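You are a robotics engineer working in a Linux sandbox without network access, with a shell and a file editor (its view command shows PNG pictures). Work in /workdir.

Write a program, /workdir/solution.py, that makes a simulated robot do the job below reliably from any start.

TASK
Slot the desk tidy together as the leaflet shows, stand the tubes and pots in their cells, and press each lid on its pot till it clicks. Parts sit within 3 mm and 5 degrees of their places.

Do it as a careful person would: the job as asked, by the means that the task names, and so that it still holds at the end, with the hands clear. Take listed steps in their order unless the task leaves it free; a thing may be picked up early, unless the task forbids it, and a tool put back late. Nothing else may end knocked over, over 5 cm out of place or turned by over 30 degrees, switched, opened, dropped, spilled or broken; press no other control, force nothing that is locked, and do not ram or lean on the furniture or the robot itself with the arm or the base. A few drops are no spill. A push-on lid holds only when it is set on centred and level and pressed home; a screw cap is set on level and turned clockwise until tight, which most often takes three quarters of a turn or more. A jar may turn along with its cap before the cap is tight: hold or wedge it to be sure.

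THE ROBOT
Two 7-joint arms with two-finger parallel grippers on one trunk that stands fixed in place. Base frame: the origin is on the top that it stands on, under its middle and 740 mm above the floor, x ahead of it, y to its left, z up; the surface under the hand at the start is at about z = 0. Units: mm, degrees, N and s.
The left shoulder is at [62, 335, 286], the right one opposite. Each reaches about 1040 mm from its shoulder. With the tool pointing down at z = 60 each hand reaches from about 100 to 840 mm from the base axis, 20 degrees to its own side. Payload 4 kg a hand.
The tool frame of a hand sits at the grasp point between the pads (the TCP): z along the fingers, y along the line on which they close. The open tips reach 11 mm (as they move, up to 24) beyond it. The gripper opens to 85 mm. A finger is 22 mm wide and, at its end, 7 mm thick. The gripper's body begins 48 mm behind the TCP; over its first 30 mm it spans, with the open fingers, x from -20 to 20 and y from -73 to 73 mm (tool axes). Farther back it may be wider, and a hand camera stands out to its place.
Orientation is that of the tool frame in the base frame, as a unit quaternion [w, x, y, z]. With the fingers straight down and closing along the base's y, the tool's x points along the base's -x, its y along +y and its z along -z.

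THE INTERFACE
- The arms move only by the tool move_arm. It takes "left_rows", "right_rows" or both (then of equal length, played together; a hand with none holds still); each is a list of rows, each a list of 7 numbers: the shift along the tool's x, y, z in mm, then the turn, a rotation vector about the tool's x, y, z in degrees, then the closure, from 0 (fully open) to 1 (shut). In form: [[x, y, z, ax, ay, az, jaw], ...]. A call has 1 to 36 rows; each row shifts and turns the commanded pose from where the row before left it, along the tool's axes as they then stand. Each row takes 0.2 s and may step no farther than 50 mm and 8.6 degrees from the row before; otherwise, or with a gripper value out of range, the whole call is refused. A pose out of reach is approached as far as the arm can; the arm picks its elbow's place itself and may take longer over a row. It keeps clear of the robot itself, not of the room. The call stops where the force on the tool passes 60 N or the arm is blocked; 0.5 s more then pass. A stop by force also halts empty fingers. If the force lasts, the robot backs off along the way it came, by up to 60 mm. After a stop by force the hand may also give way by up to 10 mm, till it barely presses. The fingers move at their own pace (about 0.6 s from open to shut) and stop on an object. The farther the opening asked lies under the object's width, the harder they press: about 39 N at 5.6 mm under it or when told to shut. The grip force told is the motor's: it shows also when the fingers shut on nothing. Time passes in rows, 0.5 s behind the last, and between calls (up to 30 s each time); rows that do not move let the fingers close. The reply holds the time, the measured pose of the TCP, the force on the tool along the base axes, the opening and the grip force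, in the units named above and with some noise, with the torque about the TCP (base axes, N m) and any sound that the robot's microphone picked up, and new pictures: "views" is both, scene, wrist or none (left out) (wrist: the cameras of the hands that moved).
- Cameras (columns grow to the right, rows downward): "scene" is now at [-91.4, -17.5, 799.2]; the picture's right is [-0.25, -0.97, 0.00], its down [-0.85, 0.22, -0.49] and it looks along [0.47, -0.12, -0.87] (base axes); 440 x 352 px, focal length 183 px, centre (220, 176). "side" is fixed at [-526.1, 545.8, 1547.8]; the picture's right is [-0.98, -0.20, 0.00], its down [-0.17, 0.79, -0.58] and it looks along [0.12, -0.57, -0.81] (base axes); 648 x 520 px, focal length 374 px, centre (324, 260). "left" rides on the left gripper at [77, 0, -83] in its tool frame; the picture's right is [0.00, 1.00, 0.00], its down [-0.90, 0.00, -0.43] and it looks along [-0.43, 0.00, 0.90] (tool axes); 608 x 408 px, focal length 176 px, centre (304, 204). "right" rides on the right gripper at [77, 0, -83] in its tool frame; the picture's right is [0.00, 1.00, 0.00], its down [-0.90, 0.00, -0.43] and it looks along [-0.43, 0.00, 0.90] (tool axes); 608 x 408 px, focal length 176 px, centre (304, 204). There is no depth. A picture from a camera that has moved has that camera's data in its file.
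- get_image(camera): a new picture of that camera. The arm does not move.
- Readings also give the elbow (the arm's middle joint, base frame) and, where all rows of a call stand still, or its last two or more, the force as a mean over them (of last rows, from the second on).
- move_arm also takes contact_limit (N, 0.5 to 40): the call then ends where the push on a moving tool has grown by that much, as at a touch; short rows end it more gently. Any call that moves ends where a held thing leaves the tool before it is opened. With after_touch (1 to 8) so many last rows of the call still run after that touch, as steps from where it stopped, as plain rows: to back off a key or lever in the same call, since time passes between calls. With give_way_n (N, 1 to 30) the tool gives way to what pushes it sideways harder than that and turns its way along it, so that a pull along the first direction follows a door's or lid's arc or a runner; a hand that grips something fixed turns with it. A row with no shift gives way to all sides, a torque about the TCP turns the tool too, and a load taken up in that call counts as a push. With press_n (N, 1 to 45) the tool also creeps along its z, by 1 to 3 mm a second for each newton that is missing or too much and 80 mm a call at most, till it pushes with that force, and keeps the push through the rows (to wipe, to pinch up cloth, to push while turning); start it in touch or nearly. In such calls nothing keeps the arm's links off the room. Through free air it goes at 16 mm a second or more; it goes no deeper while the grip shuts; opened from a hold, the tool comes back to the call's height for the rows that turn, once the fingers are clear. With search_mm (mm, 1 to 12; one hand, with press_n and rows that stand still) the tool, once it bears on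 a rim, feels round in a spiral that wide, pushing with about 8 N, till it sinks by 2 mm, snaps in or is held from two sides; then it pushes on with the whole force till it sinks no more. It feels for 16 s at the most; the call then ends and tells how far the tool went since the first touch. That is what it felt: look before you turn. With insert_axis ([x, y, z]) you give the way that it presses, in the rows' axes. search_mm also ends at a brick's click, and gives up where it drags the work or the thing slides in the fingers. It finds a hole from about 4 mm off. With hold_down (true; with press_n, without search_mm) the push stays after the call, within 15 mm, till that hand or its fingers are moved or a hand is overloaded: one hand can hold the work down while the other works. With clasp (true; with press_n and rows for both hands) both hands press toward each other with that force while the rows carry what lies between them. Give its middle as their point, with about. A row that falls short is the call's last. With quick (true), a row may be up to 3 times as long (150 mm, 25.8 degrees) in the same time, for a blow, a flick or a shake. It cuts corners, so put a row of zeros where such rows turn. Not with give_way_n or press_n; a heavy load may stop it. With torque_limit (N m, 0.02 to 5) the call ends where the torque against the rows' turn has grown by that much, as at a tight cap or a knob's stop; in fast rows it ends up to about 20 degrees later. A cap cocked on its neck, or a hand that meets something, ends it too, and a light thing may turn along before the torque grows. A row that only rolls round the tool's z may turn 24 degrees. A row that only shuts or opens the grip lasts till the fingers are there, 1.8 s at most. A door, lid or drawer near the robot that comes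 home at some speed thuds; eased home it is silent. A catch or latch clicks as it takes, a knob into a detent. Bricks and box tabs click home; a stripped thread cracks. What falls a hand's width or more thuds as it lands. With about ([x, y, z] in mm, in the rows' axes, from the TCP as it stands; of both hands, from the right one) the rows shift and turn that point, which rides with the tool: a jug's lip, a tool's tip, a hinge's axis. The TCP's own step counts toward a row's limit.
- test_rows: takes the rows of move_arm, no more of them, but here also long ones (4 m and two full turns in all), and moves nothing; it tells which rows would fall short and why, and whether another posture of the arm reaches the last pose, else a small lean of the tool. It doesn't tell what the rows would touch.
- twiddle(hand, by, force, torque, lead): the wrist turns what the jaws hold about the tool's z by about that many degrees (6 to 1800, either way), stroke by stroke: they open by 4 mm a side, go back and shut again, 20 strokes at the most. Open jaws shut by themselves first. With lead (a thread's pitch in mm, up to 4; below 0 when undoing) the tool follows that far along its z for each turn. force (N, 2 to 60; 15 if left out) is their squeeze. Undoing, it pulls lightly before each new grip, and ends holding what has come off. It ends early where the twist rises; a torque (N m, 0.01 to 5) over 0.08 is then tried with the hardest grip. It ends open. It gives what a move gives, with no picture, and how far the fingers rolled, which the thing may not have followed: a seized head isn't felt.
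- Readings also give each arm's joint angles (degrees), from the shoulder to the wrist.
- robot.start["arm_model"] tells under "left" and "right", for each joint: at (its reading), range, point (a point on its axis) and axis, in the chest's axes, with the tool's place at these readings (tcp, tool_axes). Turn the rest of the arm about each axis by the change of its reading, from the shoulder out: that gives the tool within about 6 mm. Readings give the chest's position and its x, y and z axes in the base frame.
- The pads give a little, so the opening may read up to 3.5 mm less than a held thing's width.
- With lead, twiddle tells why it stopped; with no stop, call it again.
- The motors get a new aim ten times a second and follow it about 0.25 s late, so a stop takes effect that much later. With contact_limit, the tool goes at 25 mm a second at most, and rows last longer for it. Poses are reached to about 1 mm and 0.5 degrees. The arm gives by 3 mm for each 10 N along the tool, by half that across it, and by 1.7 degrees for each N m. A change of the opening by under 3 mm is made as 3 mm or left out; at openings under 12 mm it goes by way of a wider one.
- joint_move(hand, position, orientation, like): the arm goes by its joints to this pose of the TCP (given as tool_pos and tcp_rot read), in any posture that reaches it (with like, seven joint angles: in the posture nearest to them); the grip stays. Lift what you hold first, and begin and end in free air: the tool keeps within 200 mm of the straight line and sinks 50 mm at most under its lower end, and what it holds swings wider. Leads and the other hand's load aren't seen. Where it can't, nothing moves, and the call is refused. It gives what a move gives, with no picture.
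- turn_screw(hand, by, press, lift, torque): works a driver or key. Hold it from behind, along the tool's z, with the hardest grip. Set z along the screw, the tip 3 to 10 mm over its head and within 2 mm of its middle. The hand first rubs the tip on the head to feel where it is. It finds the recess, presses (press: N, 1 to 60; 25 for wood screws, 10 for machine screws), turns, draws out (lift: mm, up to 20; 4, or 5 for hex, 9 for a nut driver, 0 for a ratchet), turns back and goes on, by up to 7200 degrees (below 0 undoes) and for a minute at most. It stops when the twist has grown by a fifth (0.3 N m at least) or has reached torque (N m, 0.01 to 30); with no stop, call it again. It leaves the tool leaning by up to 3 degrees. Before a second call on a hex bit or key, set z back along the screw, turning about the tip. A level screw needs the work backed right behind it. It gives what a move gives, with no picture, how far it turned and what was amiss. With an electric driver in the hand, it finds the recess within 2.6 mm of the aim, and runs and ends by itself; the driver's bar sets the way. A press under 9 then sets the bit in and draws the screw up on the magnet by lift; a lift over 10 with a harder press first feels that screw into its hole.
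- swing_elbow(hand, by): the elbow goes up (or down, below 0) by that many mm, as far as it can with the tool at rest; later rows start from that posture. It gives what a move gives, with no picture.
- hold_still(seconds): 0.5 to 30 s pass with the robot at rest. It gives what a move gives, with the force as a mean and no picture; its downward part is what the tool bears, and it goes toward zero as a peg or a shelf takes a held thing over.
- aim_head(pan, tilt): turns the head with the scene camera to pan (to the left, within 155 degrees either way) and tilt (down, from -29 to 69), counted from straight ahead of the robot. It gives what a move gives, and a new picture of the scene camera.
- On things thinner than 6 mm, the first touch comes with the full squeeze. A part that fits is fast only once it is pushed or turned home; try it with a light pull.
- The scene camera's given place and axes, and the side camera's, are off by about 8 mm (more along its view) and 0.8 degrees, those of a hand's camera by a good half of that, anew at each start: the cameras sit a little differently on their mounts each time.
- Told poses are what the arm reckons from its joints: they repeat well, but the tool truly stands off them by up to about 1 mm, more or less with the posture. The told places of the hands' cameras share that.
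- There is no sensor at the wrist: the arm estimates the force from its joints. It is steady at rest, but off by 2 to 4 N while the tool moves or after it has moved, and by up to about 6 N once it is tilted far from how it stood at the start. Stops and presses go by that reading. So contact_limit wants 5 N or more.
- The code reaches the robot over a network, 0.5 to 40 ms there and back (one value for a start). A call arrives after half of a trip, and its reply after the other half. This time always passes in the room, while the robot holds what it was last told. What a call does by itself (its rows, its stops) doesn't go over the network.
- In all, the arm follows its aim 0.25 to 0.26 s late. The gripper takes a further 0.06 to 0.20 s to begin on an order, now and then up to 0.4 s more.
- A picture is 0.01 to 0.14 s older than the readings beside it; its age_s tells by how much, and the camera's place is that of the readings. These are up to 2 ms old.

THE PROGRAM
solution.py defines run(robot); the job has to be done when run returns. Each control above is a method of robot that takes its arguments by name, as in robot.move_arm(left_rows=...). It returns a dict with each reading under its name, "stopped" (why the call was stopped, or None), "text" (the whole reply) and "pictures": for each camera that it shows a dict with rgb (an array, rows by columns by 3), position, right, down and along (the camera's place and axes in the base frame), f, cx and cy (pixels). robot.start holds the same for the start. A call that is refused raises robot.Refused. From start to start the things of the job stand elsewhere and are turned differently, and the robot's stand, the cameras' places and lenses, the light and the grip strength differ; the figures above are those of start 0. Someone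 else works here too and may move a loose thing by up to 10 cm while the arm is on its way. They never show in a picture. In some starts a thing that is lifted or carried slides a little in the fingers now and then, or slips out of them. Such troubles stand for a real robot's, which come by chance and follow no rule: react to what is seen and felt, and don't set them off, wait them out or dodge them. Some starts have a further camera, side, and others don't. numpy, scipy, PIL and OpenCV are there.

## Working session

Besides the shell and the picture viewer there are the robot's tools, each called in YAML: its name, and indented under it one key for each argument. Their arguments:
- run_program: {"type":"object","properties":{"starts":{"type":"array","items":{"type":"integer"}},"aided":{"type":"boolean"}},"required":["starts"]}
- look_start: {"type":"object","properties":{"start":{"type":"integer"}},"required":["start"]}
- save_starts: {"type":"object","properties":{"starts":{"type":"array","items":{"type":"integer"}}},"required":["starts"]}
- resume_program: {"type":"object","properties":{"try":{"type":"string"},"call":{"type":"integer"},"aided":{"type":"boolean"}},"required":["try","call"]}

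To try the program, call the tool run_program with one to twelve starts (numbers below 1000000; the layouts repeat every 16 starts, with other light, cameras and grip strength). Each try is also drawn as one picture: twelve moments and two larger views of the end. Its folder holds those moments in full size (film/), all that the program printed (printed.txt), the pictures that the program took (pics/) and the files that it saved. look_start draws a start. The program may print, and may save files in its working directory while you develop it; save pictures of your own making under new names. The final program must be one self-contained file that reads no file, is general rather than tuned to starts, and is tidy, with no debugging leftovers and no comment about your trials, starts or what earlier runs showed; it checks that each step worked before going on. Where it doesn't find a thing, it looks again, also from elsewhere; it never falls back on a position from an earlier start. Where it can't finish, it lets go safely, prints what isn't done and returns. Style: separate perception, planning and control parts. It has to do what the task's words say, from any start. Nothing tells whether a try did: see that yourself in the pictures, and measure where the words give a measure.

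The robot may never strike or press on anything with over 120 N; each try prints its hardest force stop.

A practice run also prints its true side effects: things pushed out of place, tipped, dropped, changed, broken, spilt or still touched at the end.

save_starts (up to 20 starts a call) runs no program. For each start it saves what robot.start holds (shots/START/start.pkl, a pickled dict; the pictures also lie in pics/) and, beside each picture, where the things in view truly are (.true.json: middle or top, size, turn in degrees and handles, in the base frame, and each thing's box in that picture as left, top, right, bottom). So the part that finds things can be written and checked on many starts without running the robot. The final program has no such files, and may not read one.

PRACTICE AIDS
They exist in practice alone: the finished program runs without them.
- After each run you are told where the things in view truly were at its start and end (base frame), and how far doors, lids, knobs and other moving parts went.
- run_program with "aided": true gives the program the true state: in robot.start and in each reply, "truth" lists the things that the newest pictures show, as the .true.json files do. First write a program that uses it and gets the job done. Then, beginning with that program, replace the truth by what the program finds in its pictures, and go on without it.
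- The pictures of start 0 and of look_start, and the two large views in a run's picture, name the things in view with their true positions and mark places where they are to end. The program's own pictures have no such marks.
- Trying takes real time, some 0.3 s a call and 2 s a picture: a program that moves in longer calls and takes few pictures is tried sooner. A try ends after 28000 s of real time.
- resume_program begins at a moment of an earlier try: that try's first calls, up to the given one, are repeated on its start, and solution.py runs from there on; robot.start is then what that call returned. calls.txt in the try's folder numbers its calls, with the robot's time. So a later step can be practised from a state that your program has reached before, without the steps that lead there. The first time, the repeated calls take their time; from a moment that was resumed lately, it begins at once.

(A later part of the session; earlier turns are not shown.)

View /workdir/pics/m.png

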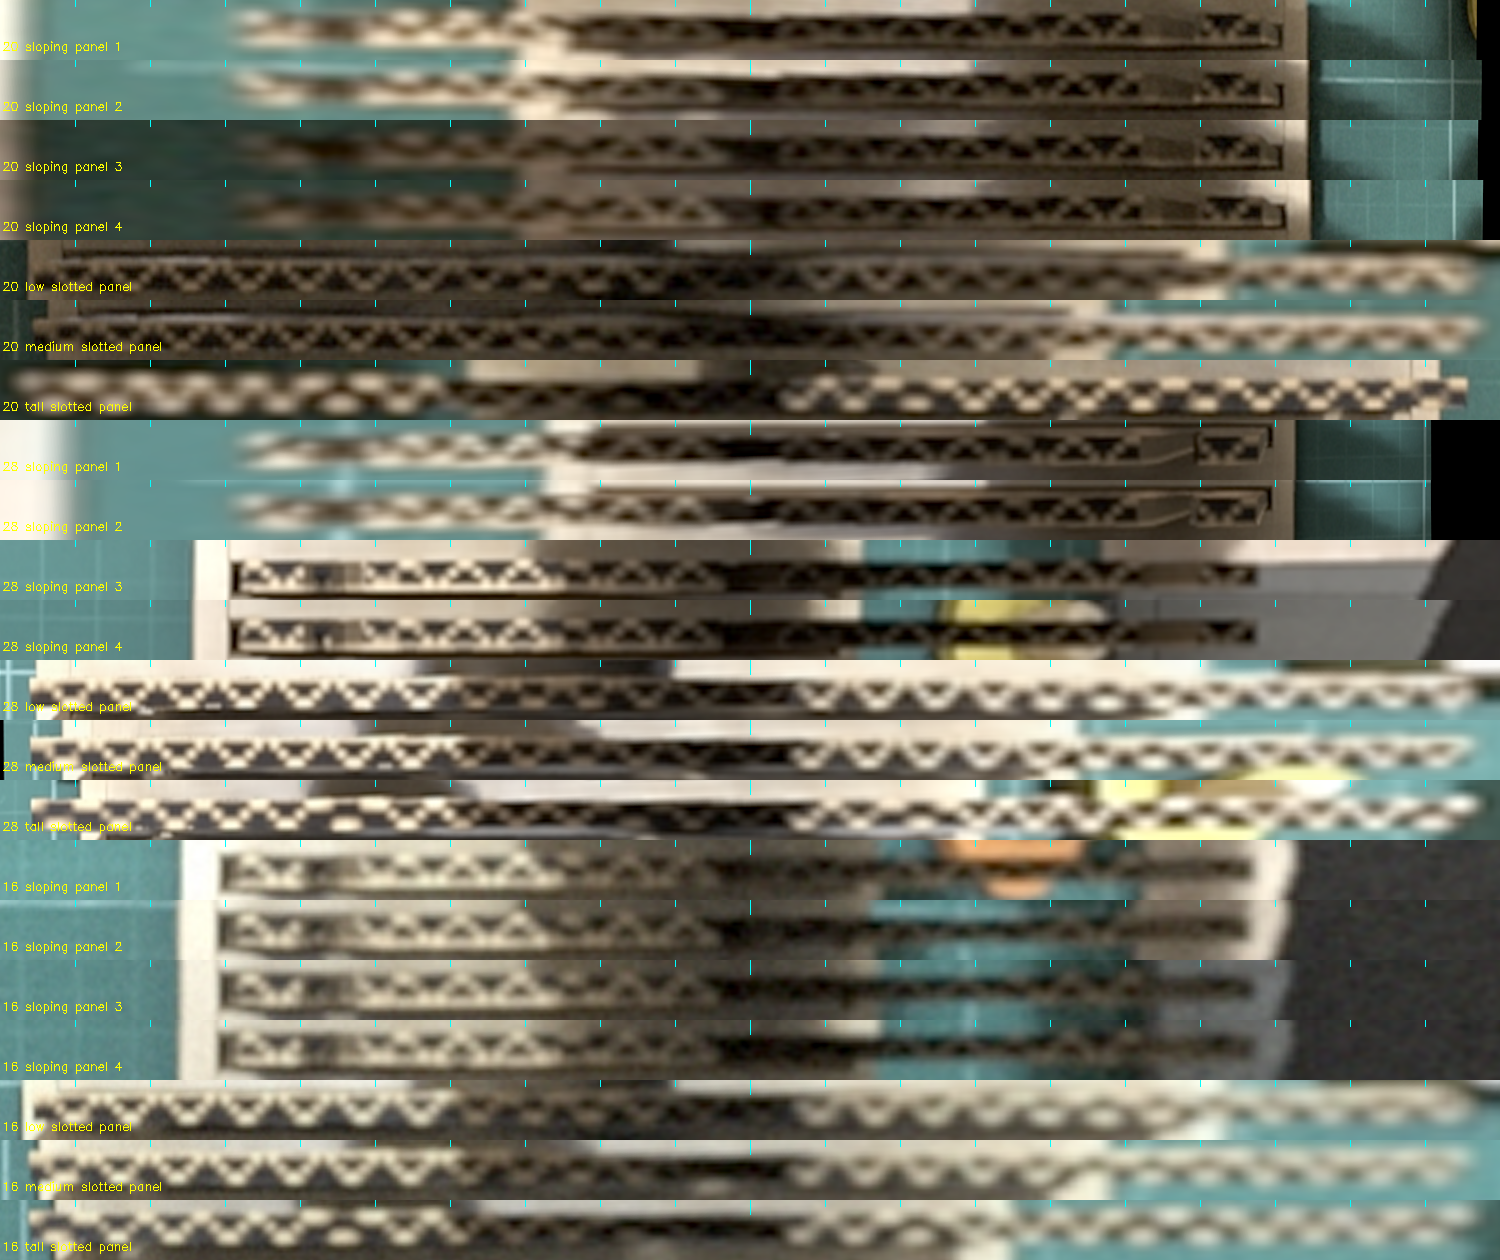

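```bash
cd /workdir; python3 - <<'E'
p='dev/src/20_view.py'; s=open(p).read()
s=s.replace('''        self.rgb = np.asarray(picture["rgb"], np.float32)
''','''        self.rgb = np.asarray(picture["rgb"], np.float32)
        self.shade = np.log(self.rgb.mean(2) + 15.0)
''')
s=s.replace('''@dataclass
class Fit:''','''def match_flutes(view, panel, placed, pose, reach, blockers=()):
    """Looks to either side of a panel's top edge for the zigzag of its corrugation.

    `placed` is the panel's pose in the frame of the thing that is fitted."""
    period = FLUTE / math.hypot(1.0, panel.slope)
    middles = np.arange(period - panel.half_length, panel.half_length - period, period)
    edges = Edges(placed.apply(np.c_[0 * middles, middles, panel.top(middles)]),
                  *(np.tile(row, (len(middles), 1)) for row in (placed.rot[:, 1], placed.rot[:, 0], BRIGHTNESS)),
                  np.full(len(middles), FLUTES))
    world, along = pose.apply(edges.points), pose.rot @ placed.rot @ [0.0, 1.0, panel.slope]
    lengthwise = view.project(world + period * along) - view.project(world)
    seen = view.sees(world, blockers, -0.5) & (np.linalg.norm(lengthwise, axis=1) > 3.2)
    edges, world, lengthwise = edges[seen], world[seen], lengthwise[seen]
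    if not len(edges):
        return Match(view, edges, np.zeros((0, 2)), np.zeros((0, 2)), 0)
    across = pose.rot @ placed.rot[:, 0]
    offsets, steps = 0.25 * np.arange(-4 * reach - 5, 4 * reach + 6), np.arange(-9.5, 10.0) / 8
    grid = world[:, None, None] + offsets[:, None, None] * across + period * steps[:, None] * along
    window = np.hanning(len(steps) + 2)[1:-1]
    shades = view.pick(view.shade, view.project(grid), cv2.INTER_CUBIC)
    waves = (shades - (shades @ window / window.sum())[..., None]) @ (window * np.exp(2j * np.pi * steps)) / window.sum()
    left, right = waves[:, :-10], waves[:, 10:]
    strength = np.abs(left - right) - np.abs(left + right)
    best = strength.argmax(1)
    good = (strength.max(1) > 0.015) & (best > 0) & (best < strength.shape[1] - 1)
    pixels = view.project(world + offsets[best + 5, None] * across)
    return Match(view, edges[good], pixels[good], unit(lengthwise[good, ::-1] * [-1, 1]), len(edges))


@dataclass
class Fit:''')
s=s.replace('''def fit_edges(views, edges, guess, slack=FLAT, reaches=(5, 3, 2), blockers=(), contrast=0.06):
    """Moves a thing from the guess till its edges lie on those of the pictures.

    `slack` tells how far it is expected to be off, along and about each of its own axes."""''','''def fit_edges(views, edges, guess, slack=FLAT, reaches=(5, 3, 2), blockers=(), contrast=0.06, panels=()):
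    """Moves a thing from the guess till its edges, and the tops of its panels, lie on those of the pictures.

    `slack` tells how far it is expected to be off, along and about each of its own axes."""''')
s=s.replace('''                   for view in views]
        change =''','''                   for view in views if edges is not None]
        matches += [match_flutes(view, panel, placed, pose, reach + 0.5, blockers) for view in views for panel, placed in panels]
        change =''')
s=s.replace('BLUE = (0.0, 0.0, 1.0)\n','BLUE = (0.0, 0.0, 1.0)\nFLUTES = -1\n')
open(p,'w').write(s)
p='dev/src/10_kit.py'; s=open(p).read()
s=s.replace('BOARD = 4.0\n','BOARD = 4.0\nFLUTE = 7.6\n'); open(p,'w').write(s)
p='dev/src/28_held.py'; s=open(p).read()
s=s.replace('np.log(view.rgb.mean(2) + 15.0)','view.shade'); open(p,'w').write(s)
E
cat > dev/t2.py <<'E'
from dv import *
NAME={p:p.name.replace(' tube',' pen tube').replace(' pot',' little pot' if p in POTS else ' pot') for p in PARTS}
for p in SLOPING: NAME[p]='sloping panel'
def true_pose(p,t,base):
    if isinstance(p,Panel): return level(*t['centre'][:2],t['foot_top_z'][0],t['yaw']+(90 if p in SLOTTED else 0))
    return level(*t['centre'][:2],t['centre'][2]-p.height/2)
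rng=np.random.default_rng(0)
res={};ims=[]
def remix(e,m):
    e=e[np.ones(len(e),bool)]; e.mix=e.mix.copy(); e.mix[np.isin(e.label,(SIDE_EDGE,BACK_EDGE))]=m; return e
for s in (16,20,21,28):
    V=views((12,s)); y=truth(s)['low slotted panel']['centre'][1]
    for r,P in zip(RACKS,(level(355,y+212,0,-90),level(470,y,0,0))):
        o=[]
        for Q in (P,spun(P,180)):
            f=fit_edges(V[:16],None,Q,reaches=(2,),panels=[(p,r.seat(p)) for p in r.panels],blockers=[Solid((Q@r.seat(p)).apply(p.corners())) for p in r.panels]); o.append((f.count(),round(f.share(),2),Q.local(f.pose.pos)[:2]))
        print(s,r.name,o)
    for i,v in enumerate(V):
        b=[t for t in v.truth if t['name']=='grooved base']
        if i<16 or not b or (s==20 and i>30) or (s==28 and i>101): continue
        base=level(*b[0]['centre'][:2],0,b[0]['yaw'])
        if np.linalg.norm(v.tool.pos[:2]-base.pos[:2])>95: continue
        bl=[];used=[];pan=[]
        for t in v.truth:
            ps=[p for p in PARTS if NAME[p]==t['name']]
            if ps and t['tilt']<20:
                P=true_pose(ps[0],t,base); bl.append(Solid(P.apply(ps[0].corners())))
                for p in ps:
                    if isinstance(p,Panel) and np.linalg.norm(base.local(P.pos)-p.home.pos)<3: pan.append((p,p.home))
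        e=BASE_EDGES
        for p,h in pan:
            if p in SLOPING: e=e[~((e.label==GROOVE_EDGE)&(np.abs(e.points[:,0]-h.pos[0])<5))]
        G=base.nudged([*rng.normal(0,1.2,2),0,0,0,rng.normal(0,0.4)])
        for name,E in dict(plain=e,half=remix(e,(1,-.5,0)),none=None).items():
            if E is None and len(pan)<6: continue
            f=fit_edges([v],E,G,(2,2,0,0,0,1),(4,3,2),blockers=bl,panels=pan); d=base.local(f.pose.pos)
            res.setdefault(name,[]).append([s,i,d[0],d[1],wrap(f.pose.yaw-base.yaw),f.share(),f.count(),len(bl)])
            if name=='none' and (s,i) in ((16,92),(21,62),(21,103),(28,55),(28,95),(16,107)):
                ims.append(pic(v,2,(160,20,450,300),gain=1.4,pts=[(f.pose.apply(m.edges.points),(255,0,0)) for m in f.matches]+[(m.pixels,(0,255,255)) for m in f.matches],text=f'{s} {i} {d[:2]} {f.share():.2f}'))
for n,r in res.items():
    r=np.array(r); e=np.hypot(r[:,2],r[:,3]); print(n,len(r),'err pct',np.percentile(e,[50,80,95,99,100]),'share',np.percentile(r[:,5],[2,10,50]),'count',np.percentile(r[:,6],[2,10,50]), r[e>2][:,:2].tolist())
save('pics/m.png',ims,3)
E
python3 dev/t2.py
```

```text
16 rack of sloping panels [(195, 0.41, array([0.48, 2.34])), (64, 0.14, array([1.4 , 4.66]))]
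16 rack of slotted panels [(374, 0.51, array([ -1.06, 138.59])), (141, 0.19, array([   0.94, -196.04]))]
20 rack of sloping panels [(227, 0.6, array([-0.51, -0.33])), (86, 0.27, array([0.26, 0.52]))]
20 rack of slotted panels [(396, 0.65, array([  0.75, 453.44])), (180, 0.29, array([  -0.7 , -452.15]))]
21 rack of sloping panels [(217, 0.42, array([ 0.79, -3.73])), (89, 0.18, array([-0.35,  0.01]))]
21 rack of slotted panels [(727, 0.81, array([  0.65, -28.59])), (276, 0.31, array([ -0.51, 132.24]))]
28 rack of sloping panels [(418, 0.61, array([0.5, 1.6])), (111, 0.16, array([-0.44, -0.08]))]
28 rack of slotted panels [(884, 0.93, array([  0.15, 220.89])), (345, 0.36, array([  -0.05, -293.95]))]
plain 163 err pct [0.78 1.12 1.49 1.86 2.9 ] share [0.67 0.74 0.89] count [ 66.   94.4 128. ] [[21.0, 103.0]]
half 163 err pct [0.84 1.14 1.5  1.81 2.08] share [0.63 0.75 0.9 ] count [ 66.   88.2 131. ] [[21.0, 62.0]]
none 105 err pct [1.02 1.53 2.8  3.98 4.69] share [0.58 0.66 0.84] count [28. 31. 44.] [[21.0, 51.0], [21.0, 55.0], [21.0, 56.0], [21.0, 62.0], [21.0, 82.0], [21.0, 83.0], [21.0, 89.0], [21.0, 95.0], [21.0, 96.0], [21.0, 103.0], [28.0, 82.0]]
```

View /workdir/pics/m.png

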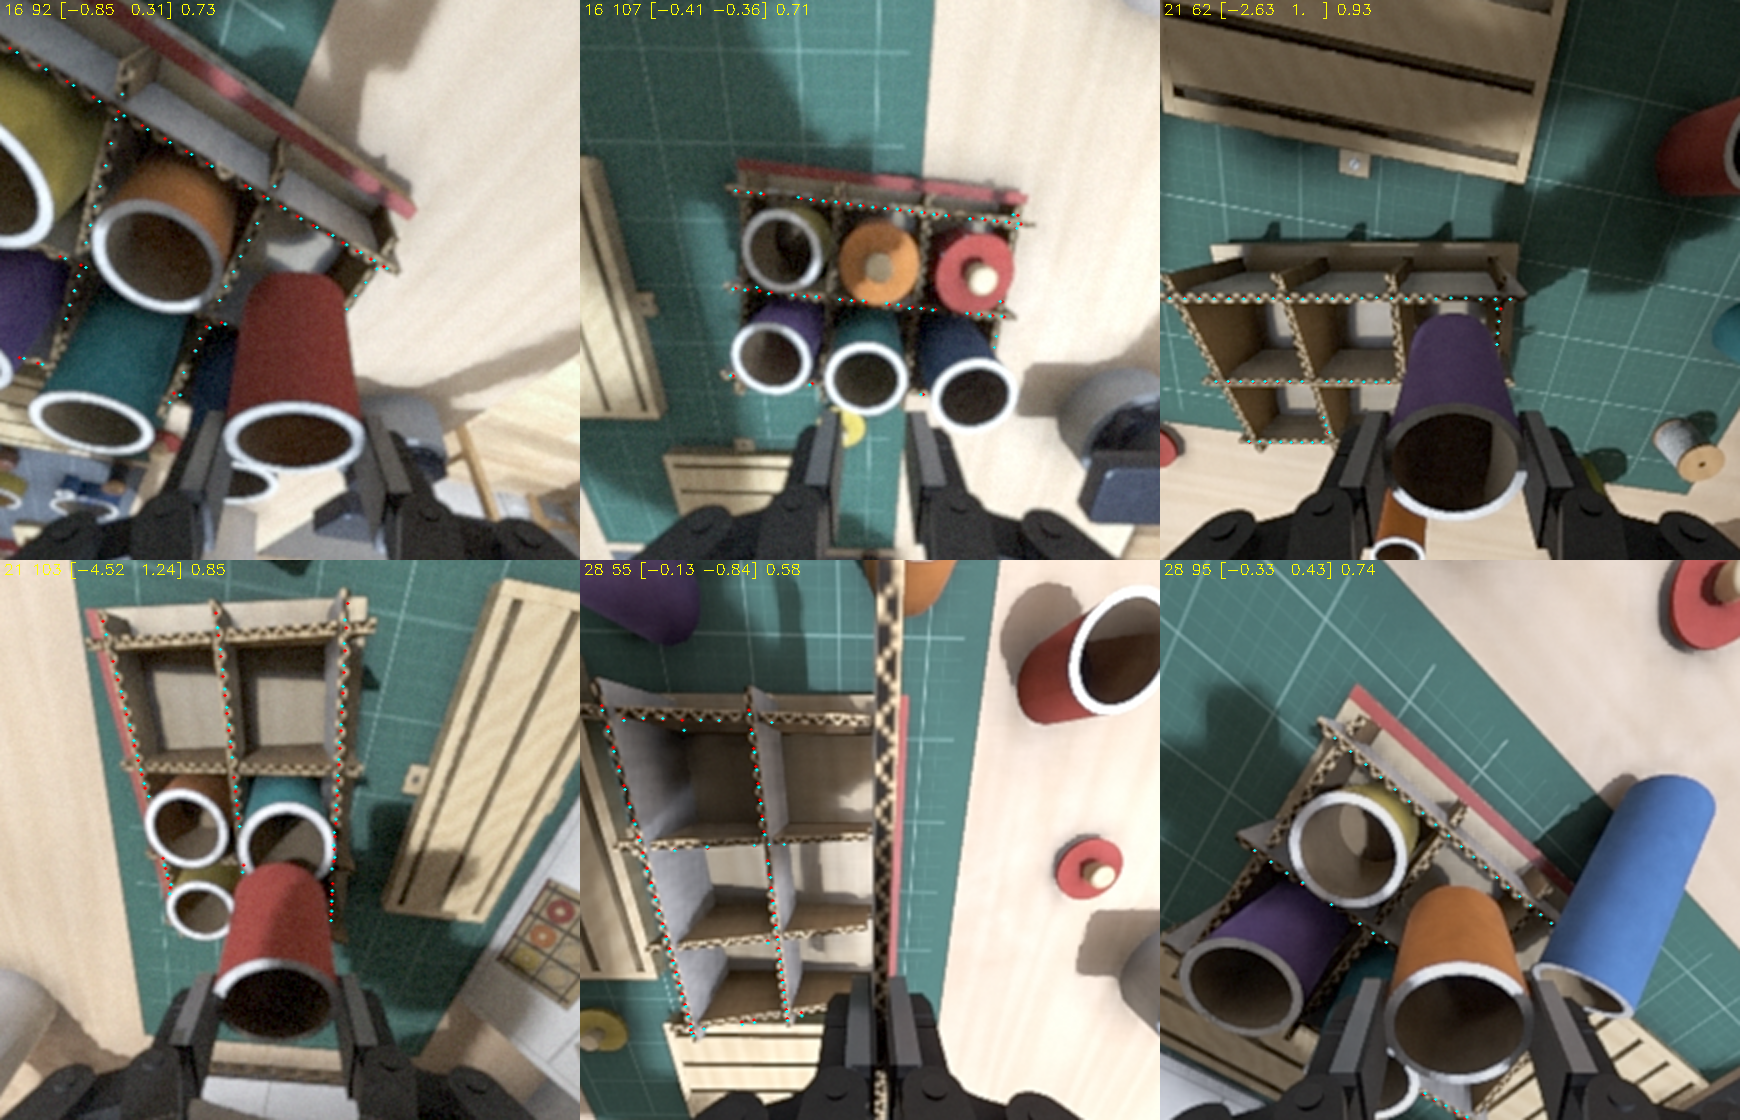

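```bash
cd /workdir; python3 - <<'E'
p='dev/src/00_head.py'; s=open(p).read()
s+='''def cylinder(radius, low, high, count=32):
    return np.r_[circle(radius, low, count), circle(radius, high, count)]


def block(half, top):
    return np.array(list(itertools.product((-half[0], half[0]), (-half[1], half[1]), (0.0, top))))


def apart(first, second):
    """How far two poses are apart as seen from above."""
    return float(np.linalg.norm(first.pos[:2] - second.pos[:2]))


'''
open(p,'w').write(s)
p='dev/src/25_base.py'; s=open(p).read()
s=s.replace('def base_edges():','def base_edges(outline):')
s=s.replace('[s, 0, 0], label=SIDE_EDGE)','[s, 0, 0], outline, SIDE_EDGE)').replace('[0, 1, 0], label=BACK_EDGE, spacing=3)','[0, 1, 0], outline, BACK_EDGE, 3)')
s=s.replace('BASE_EDGES = base_edges()','BASE_EDGES = base_edges(BRIGHTNESS)\nSHADED_BASE_EDGES = base_edges(WOODINESS)')
s+='''

def tidy_edges(scene):
    """The base's edges that the fitted panels leave open."""
    edges = SHADED_BASE_EDGES
    for panel in set(SLOPING) & set(scene.fitted):
        edges = edges[(edges.label != GROOVE_EDGE) | (np.abs(edges.points[:, 0] - panel.home.pos[0]) > 5.0)]
    return edges


def fit_tidy(views, scene, guess, blockers=(), reaches=(4, 3, 2)):
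    """The base's pose near the guess, by its own edges and by the tops of the panels in it."""
    blockers = [*blockers, *replace(scene, base=guess).solids()]
    panels = [(part, part.home) for part in scene.fitted if isinstance(part, Panel)]
    return fit_edges(views, tidy_edges(scene), guess, (2, 2, 0, 0, 0, 1), reaches, blockers, panels=panels)


def find_tidy(views, scene, blockers=()):
    """The base's pose after it has been moved."""
    yaws = scene.base.yaw + np.arange(-60.0, 61.0, 3.0)
    places = around(scene.base.pos, 140.0, 3.0).search(views, tidy_edges(scene), yaws, count=8, apart=10.0)
    fits = [fit_tidy(views, scene, fit_tidy(views, scene, place, blockers, (6, 4)).pose, blockers) for _, place in places]
    return max(fits, key=lambda fit: fit.share() * min(1.0, fit.count() / 60))


'''
open(p,'w').write(s)
p='dev/src/20_view.py'; s=open(p).read()
s=s.replace('GREEN = (0.0','WOODINESS = (1.0, -0.5, 0.0)\nGREEN = (0.0'); open(p,'w').write(s)
p='dev/src/00_head.py'; s=open(p).read()
s=s.replace('import dataclass, field','import dataclass, field, replace'); open(p,'w').write(s)

p='dev/src/26_parts.py'; s=open(p).read()
s='''def tray_edges(rack, z, mix):
    corners = block(rack.half, 0.0)[[0, 2, 6, 4]] + z * UP
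    return sum(line_edge(a + 3 * unit(b - a), b - 3 * unit(b - a), unit((a + b) * [1, 1, 0]), mix, spacing=3.0)
               for a, b in zip(corners, np.roll(corners, -1, 0)))


def fit_rack(views, rack, guess, panels):
    """The rack's pose near the guess, by its tray and by the panels that still stand in it."""
    seats = [(panel, rack.seat(panel)) for panel in panels]
    blockers = [Solid((guess @ seat).apply(panel.corners())) for panel, seat in seats]
    return fit_edges(views, tray_edges(rack, RACK_TOP, (0.6, 0.4, 0.0)), guess, FLAT, (4, 2, 2), blockers, panels=seats)


def find_rack(views, close_views, rack, base):
    """The full rack: found by its outline against the mat, turned the right way by its panels' tops."""
    bodies = [block(rack.half, RACK_TOP)] + [rack.seat(panel).apply(panel.corners()) for panel in rack.panels]
    places = Area(*TABLE, 3.0).search(views, tray_edges(rack, 0.7 * RACK_TOP, REDNESS), np.arange(0.0, 180.0, 3.0), 6, 40.0)
    fits = [fit_edges(views, lambda view, pose: silhouette(view, pose, bodies, REDNESS), spun(place, spin),
                      FLAT, (4, 2, 2), contrast=0.12)
            for _, place in places for spin in (0.0, 180.0) if apart(place, base) > 100.0]
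    place = max(fits, key=Fit.share).pose
    return max((fit_rack(views + close_views, rack, spun(place, spin), rack.panels) for spin in (0.0, 180.0)),
               key=lambda fit: fit.count(FLUTES))


def fit_standing_panel(views, panel, guess, blockers=()):
    """Where an upright panel's top edge lies, across its board."""
    return fit_edges(views, None, guess, (3, 0, 0, 0, 0, 2), (3, 2), blockers, panels=[(panel, level(0, 0, 0))])


'''+s[s.index('def tint'):s.index('INNER_RIM, OUTER_RIM')]+'''def top_edges(part):
    """The edges of a cup's white rim, or of a lid's disc."""
    if isinstance(part, Lid):
        return circle_edge(CUP_RADIUS, (PLUG + LID_DISC) / 2, 1.0, chroma(part))
    return circle_edge(CUP_BORE, part.height, -1.0) + circle_edge(CUP_RADIUS, part.height, 1.0, BLUE)


def fit_round(views, part, guess, blockers=(), reaches=(4, 2, 2), slack=(20, 20, 0, 0, 0, 0)):
    """A cup's or a lid's pose near the guess."""
    def disc(view, pose):
        return silhouette(view, pose, [cylinder(CUP_RADIUS, PLUG, LID_DISC)], chroma(part), spacing=2.5)

    return fit_edges(views, disc if isinstance(part, Lid) else top_edges(part), guess, slack, reaches, blockers, 0.12)


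@dataclass
class Sighting:
    sureness: float
    pose: Pose


def sight_round(views, part, guess, blockers=()):
    """A cup or a lid near the guess, and how sure it is by shape and colour that it is this one."""
    fit = fit_round(views, part, guess, blockers)
    sureness = fit.share(within=1.2) * min(1.0, fit.count(within=1.2) / 16) * colour_share(part, views, fit.pose, blockers)
    if isinstance(part, Lid):
        knob = np.concatenate([view.colours(fit.pose.apply(circle(3.0, part.height, 6))) for view in views])
        sureness *= 1.0 - (np.median(tint(part, knob)) if len(knob) else 0.0)
    return Sighting(sureness, fit.pose)


def find_round(views, part, area, scene):
    """The likeliest place in the area for a cup or a lid that stands on the table."""
    taken = [pose for other, pose in scene.poses(but=[part]).items() if not isinstance(other, Panel)]
    places = [place for _, place in area.search(views, top_edges(part), count=8)
              if all(apart(place, pose) > 35.0 for pose in taken)]
    sightings = [sight_round(views, part, place, scene.solids(but=[part])) for place in places]
    return max(sightings, key=lambda sighting: sighting.sureness, default=Sighting(0.0, None))


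'''
open(p,'w').write(s)

p='dev/src/28_held.py'; s=open(p).read()
s=s.replace('''    return held @ moved, slip, likeness(slip[None])[0], likeness(np.zeros((1, 3)))[0]
''','''    return held @ moved if likeness(slip[None])[0] > likeness(np.zeros((1, 3)))[0] + 0.05 else held
''')
s=s.rstrip()+'''


def round_slip(part, held, before, now):
    """A cup's or a lid's pose in the tool's frame, from how its outline has moved since the view `before`."""
    def outline(view, pose):
        if isinstance(part, Lid):
            return silhouette(view, pose, [cylinder(CUP_RADIUS, PLUG, LID_DISC)], chroma(part), spacing=2.0)
        wall = silhouette(view, pose, [cylinder(CUP_RADIUS, 0.0, part.height)], chroma(part), spacing=3.0)
        return wall[wall.points[:, 2] < part.height - 6.0] + top_edges(part)

    def fit(view, guess, reaches):
        slack = (0.3, 0.1, 0.3, 0, 0, 0) if isinstance(part, Lid) else (0.6, 0.1, 0.3, 0.1, 1.0, 0)
        found = fit_edges([view], outline, view.tool @ guess, slack, reaches, contrast=0.12)
        return view.tool.inverse() @ found.pose, found.count()

    old, _ = fit(before, held, (4, 3, 2))
    guesses = [old] + [old.nudged([0, 0, part.height, 0, tilt, 0]).nudged([0, 0, -part.height - sunk, 0, 0, 0])
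                       for tilt in (-5.0, 0.0, 5.0) for sunk in (0.0, 5.0)]
    fits = [fit(now, guess, (5, 3, 2)) for guess in guesses]
    new, _ = max(fits, key=lambda pair: pair[1] + 6 * (pair is fits[0]))
    return held @ old.inverse() @ new


'''
open(p,'w').write(s)
E
cat > dev/t2.py <<'E'
from dv import *
NAME={p:p.name.replace(' tube',' pen tube').replace(' pot',' little pot' if p in POTS else ' pot') for p in PARTS}
R={'cup':[],'lid':[]}
for s in (16,20,21,28):
    V=views((12,s)); ref={}
    for i,v in enumerate(V):
        if i<16 or not (41<v.opening<45 or 14<v.opening<16.5): continue
        for p in TUBES+POTS+LIDS:
            t=[t for t in v.truth if t['name']==NAME[p] and np.linalg.norm(np.array(t['centre'][:2])-v.tool.pos[:2])<25 and abs(t['foot_top_z'][1]-v.tool.pos[2])<20 and (isinstance(p,Lid)==(v.opening<20))]
            if not t: continue
            t=t[0]; g=level(*t['centre'][:2],t['centre'][2]-p.height/2,v.tool.heading)
            if p not in ref: ref[p]=[v,v.tool.inverse()@g,0]; continue
            ref[p][2]+=1
            if ref[p][2]>2: continue
            h=round_slip(p,ref[p][1],ref[p][0],v); d=ref[p][1].inverse()@h
            R['lid' if p in LIDS else 'cup'].append([*d.pos,*turn_vector(d.rot)[:2],*d.apply([0,0,p.height])-[0,0,p.height]])
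for k,r in R.items():
    r=np.array(r); print(k,len(r),'mean',r.mean(0),'\n  sd',r.std(0),'\n  max',np.abs(r).max(0))
print(np.array(R['lid'])[:,:3].T); print(np.array(R['cup'])[:,[0,2,4]].T)
E
time python3 dev/t2.py
```

```text
cup 46 mean [ 0.23 -0.   -0.11  0.01 -0.11  0.09 -0.03 -0.12] 
  sd [0.85 0.29 0.43 0.19 0.41 0.47 0.11 0.43] 
  max [2.6  0.93 1.31 0.68 0.92 1.55 0.41 1.32]
lid 16 mean [ 1.   -0.13 -1.58 -0.   -0.62  0.71 -0.13 -1.59] 
  sd [1.52 0.4  4.43 0.   1.65 1.4  0.4  4.44] 
  max [ 5.33  1.04 15.74  0.    5.    5.33  1.04 15.74]
[[  0.67   5.33   0.6    2.71   2.48  -1.06   0.44   0.95   0.75   0.8    1.7    1.42   0.36  -1.23   0.17  -0.18]
 [ -0.64   0.33  -0.61   0.03  -0.09  -1.04  -0.03  -0.63   0.28   0.34  -0.18  -0.32   0.05   0.2    0.27  -0.05]
 [  0.12 -15.74  -1.07  -4.96  -4.82   0.16  -0.12   0.15  -0.02   0.02  -3.65  -3.25   0.08   4.6   -0.07   3.37]]
[[ 1.24 -0.96 -0.44 -0.97  2.6  -0.16  0.49  1.34  0.73  0.79 -0.42 -0.39  0.54  1.02 -0.19  0.15  1.48  1.   -0.14 -0.42  0.71  0.55  0.93  0.31 -0.23 -0.1  -1.5  -1.47 -0.05 -0.62 -0.52 -0.13
   0.92  1.01 -0.09 -0.41  0.45  1.93 -0.88 -0.5  -0.26  0.44  1.41  0.62  0.12  0.49]
 [-0.38  0.21 -0.24  0.12 -1.31 -0.34 -0.1  -0.44 -0.83 -0.61 -0.   -0.08 -0.57 -0.79  0.66  0.82 -0.27  0.11  0.16  0.46 -0.52 -0.1  -0.39 -0.1   0.3   0.15  0.48  0.56  0.1   0.19  0.12 -0.03
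  -0.51 -0.65 -0.16  0.02 -0.01 -0.54  0.55  0.28  0.11 -0.17 -0.73 -0.26 -0.16 -0.31]
 [-0.48  0.44  0.32  0.48 -0.84  0.19 -0.48 -0.92 -0.14 -0.31  0.39  0.39 -0.68 -0.8  -0.41 -0.63  0.03  0.12 -0.05 -0.01 -0.18 -0.35 -0.49 -0.21  0.05  0.02  0.69  0.62 -0.06  0.6   0.32  0.06
  -0.36 -0.29  0.1   0.21 -0.22 -0.83  0.25  0.16 -0.08 -0.27 -0.78 -0.38 -0.02 -0.25]]
real	0m15.382s
user	0m14.108s
sys	0m1.215s
```

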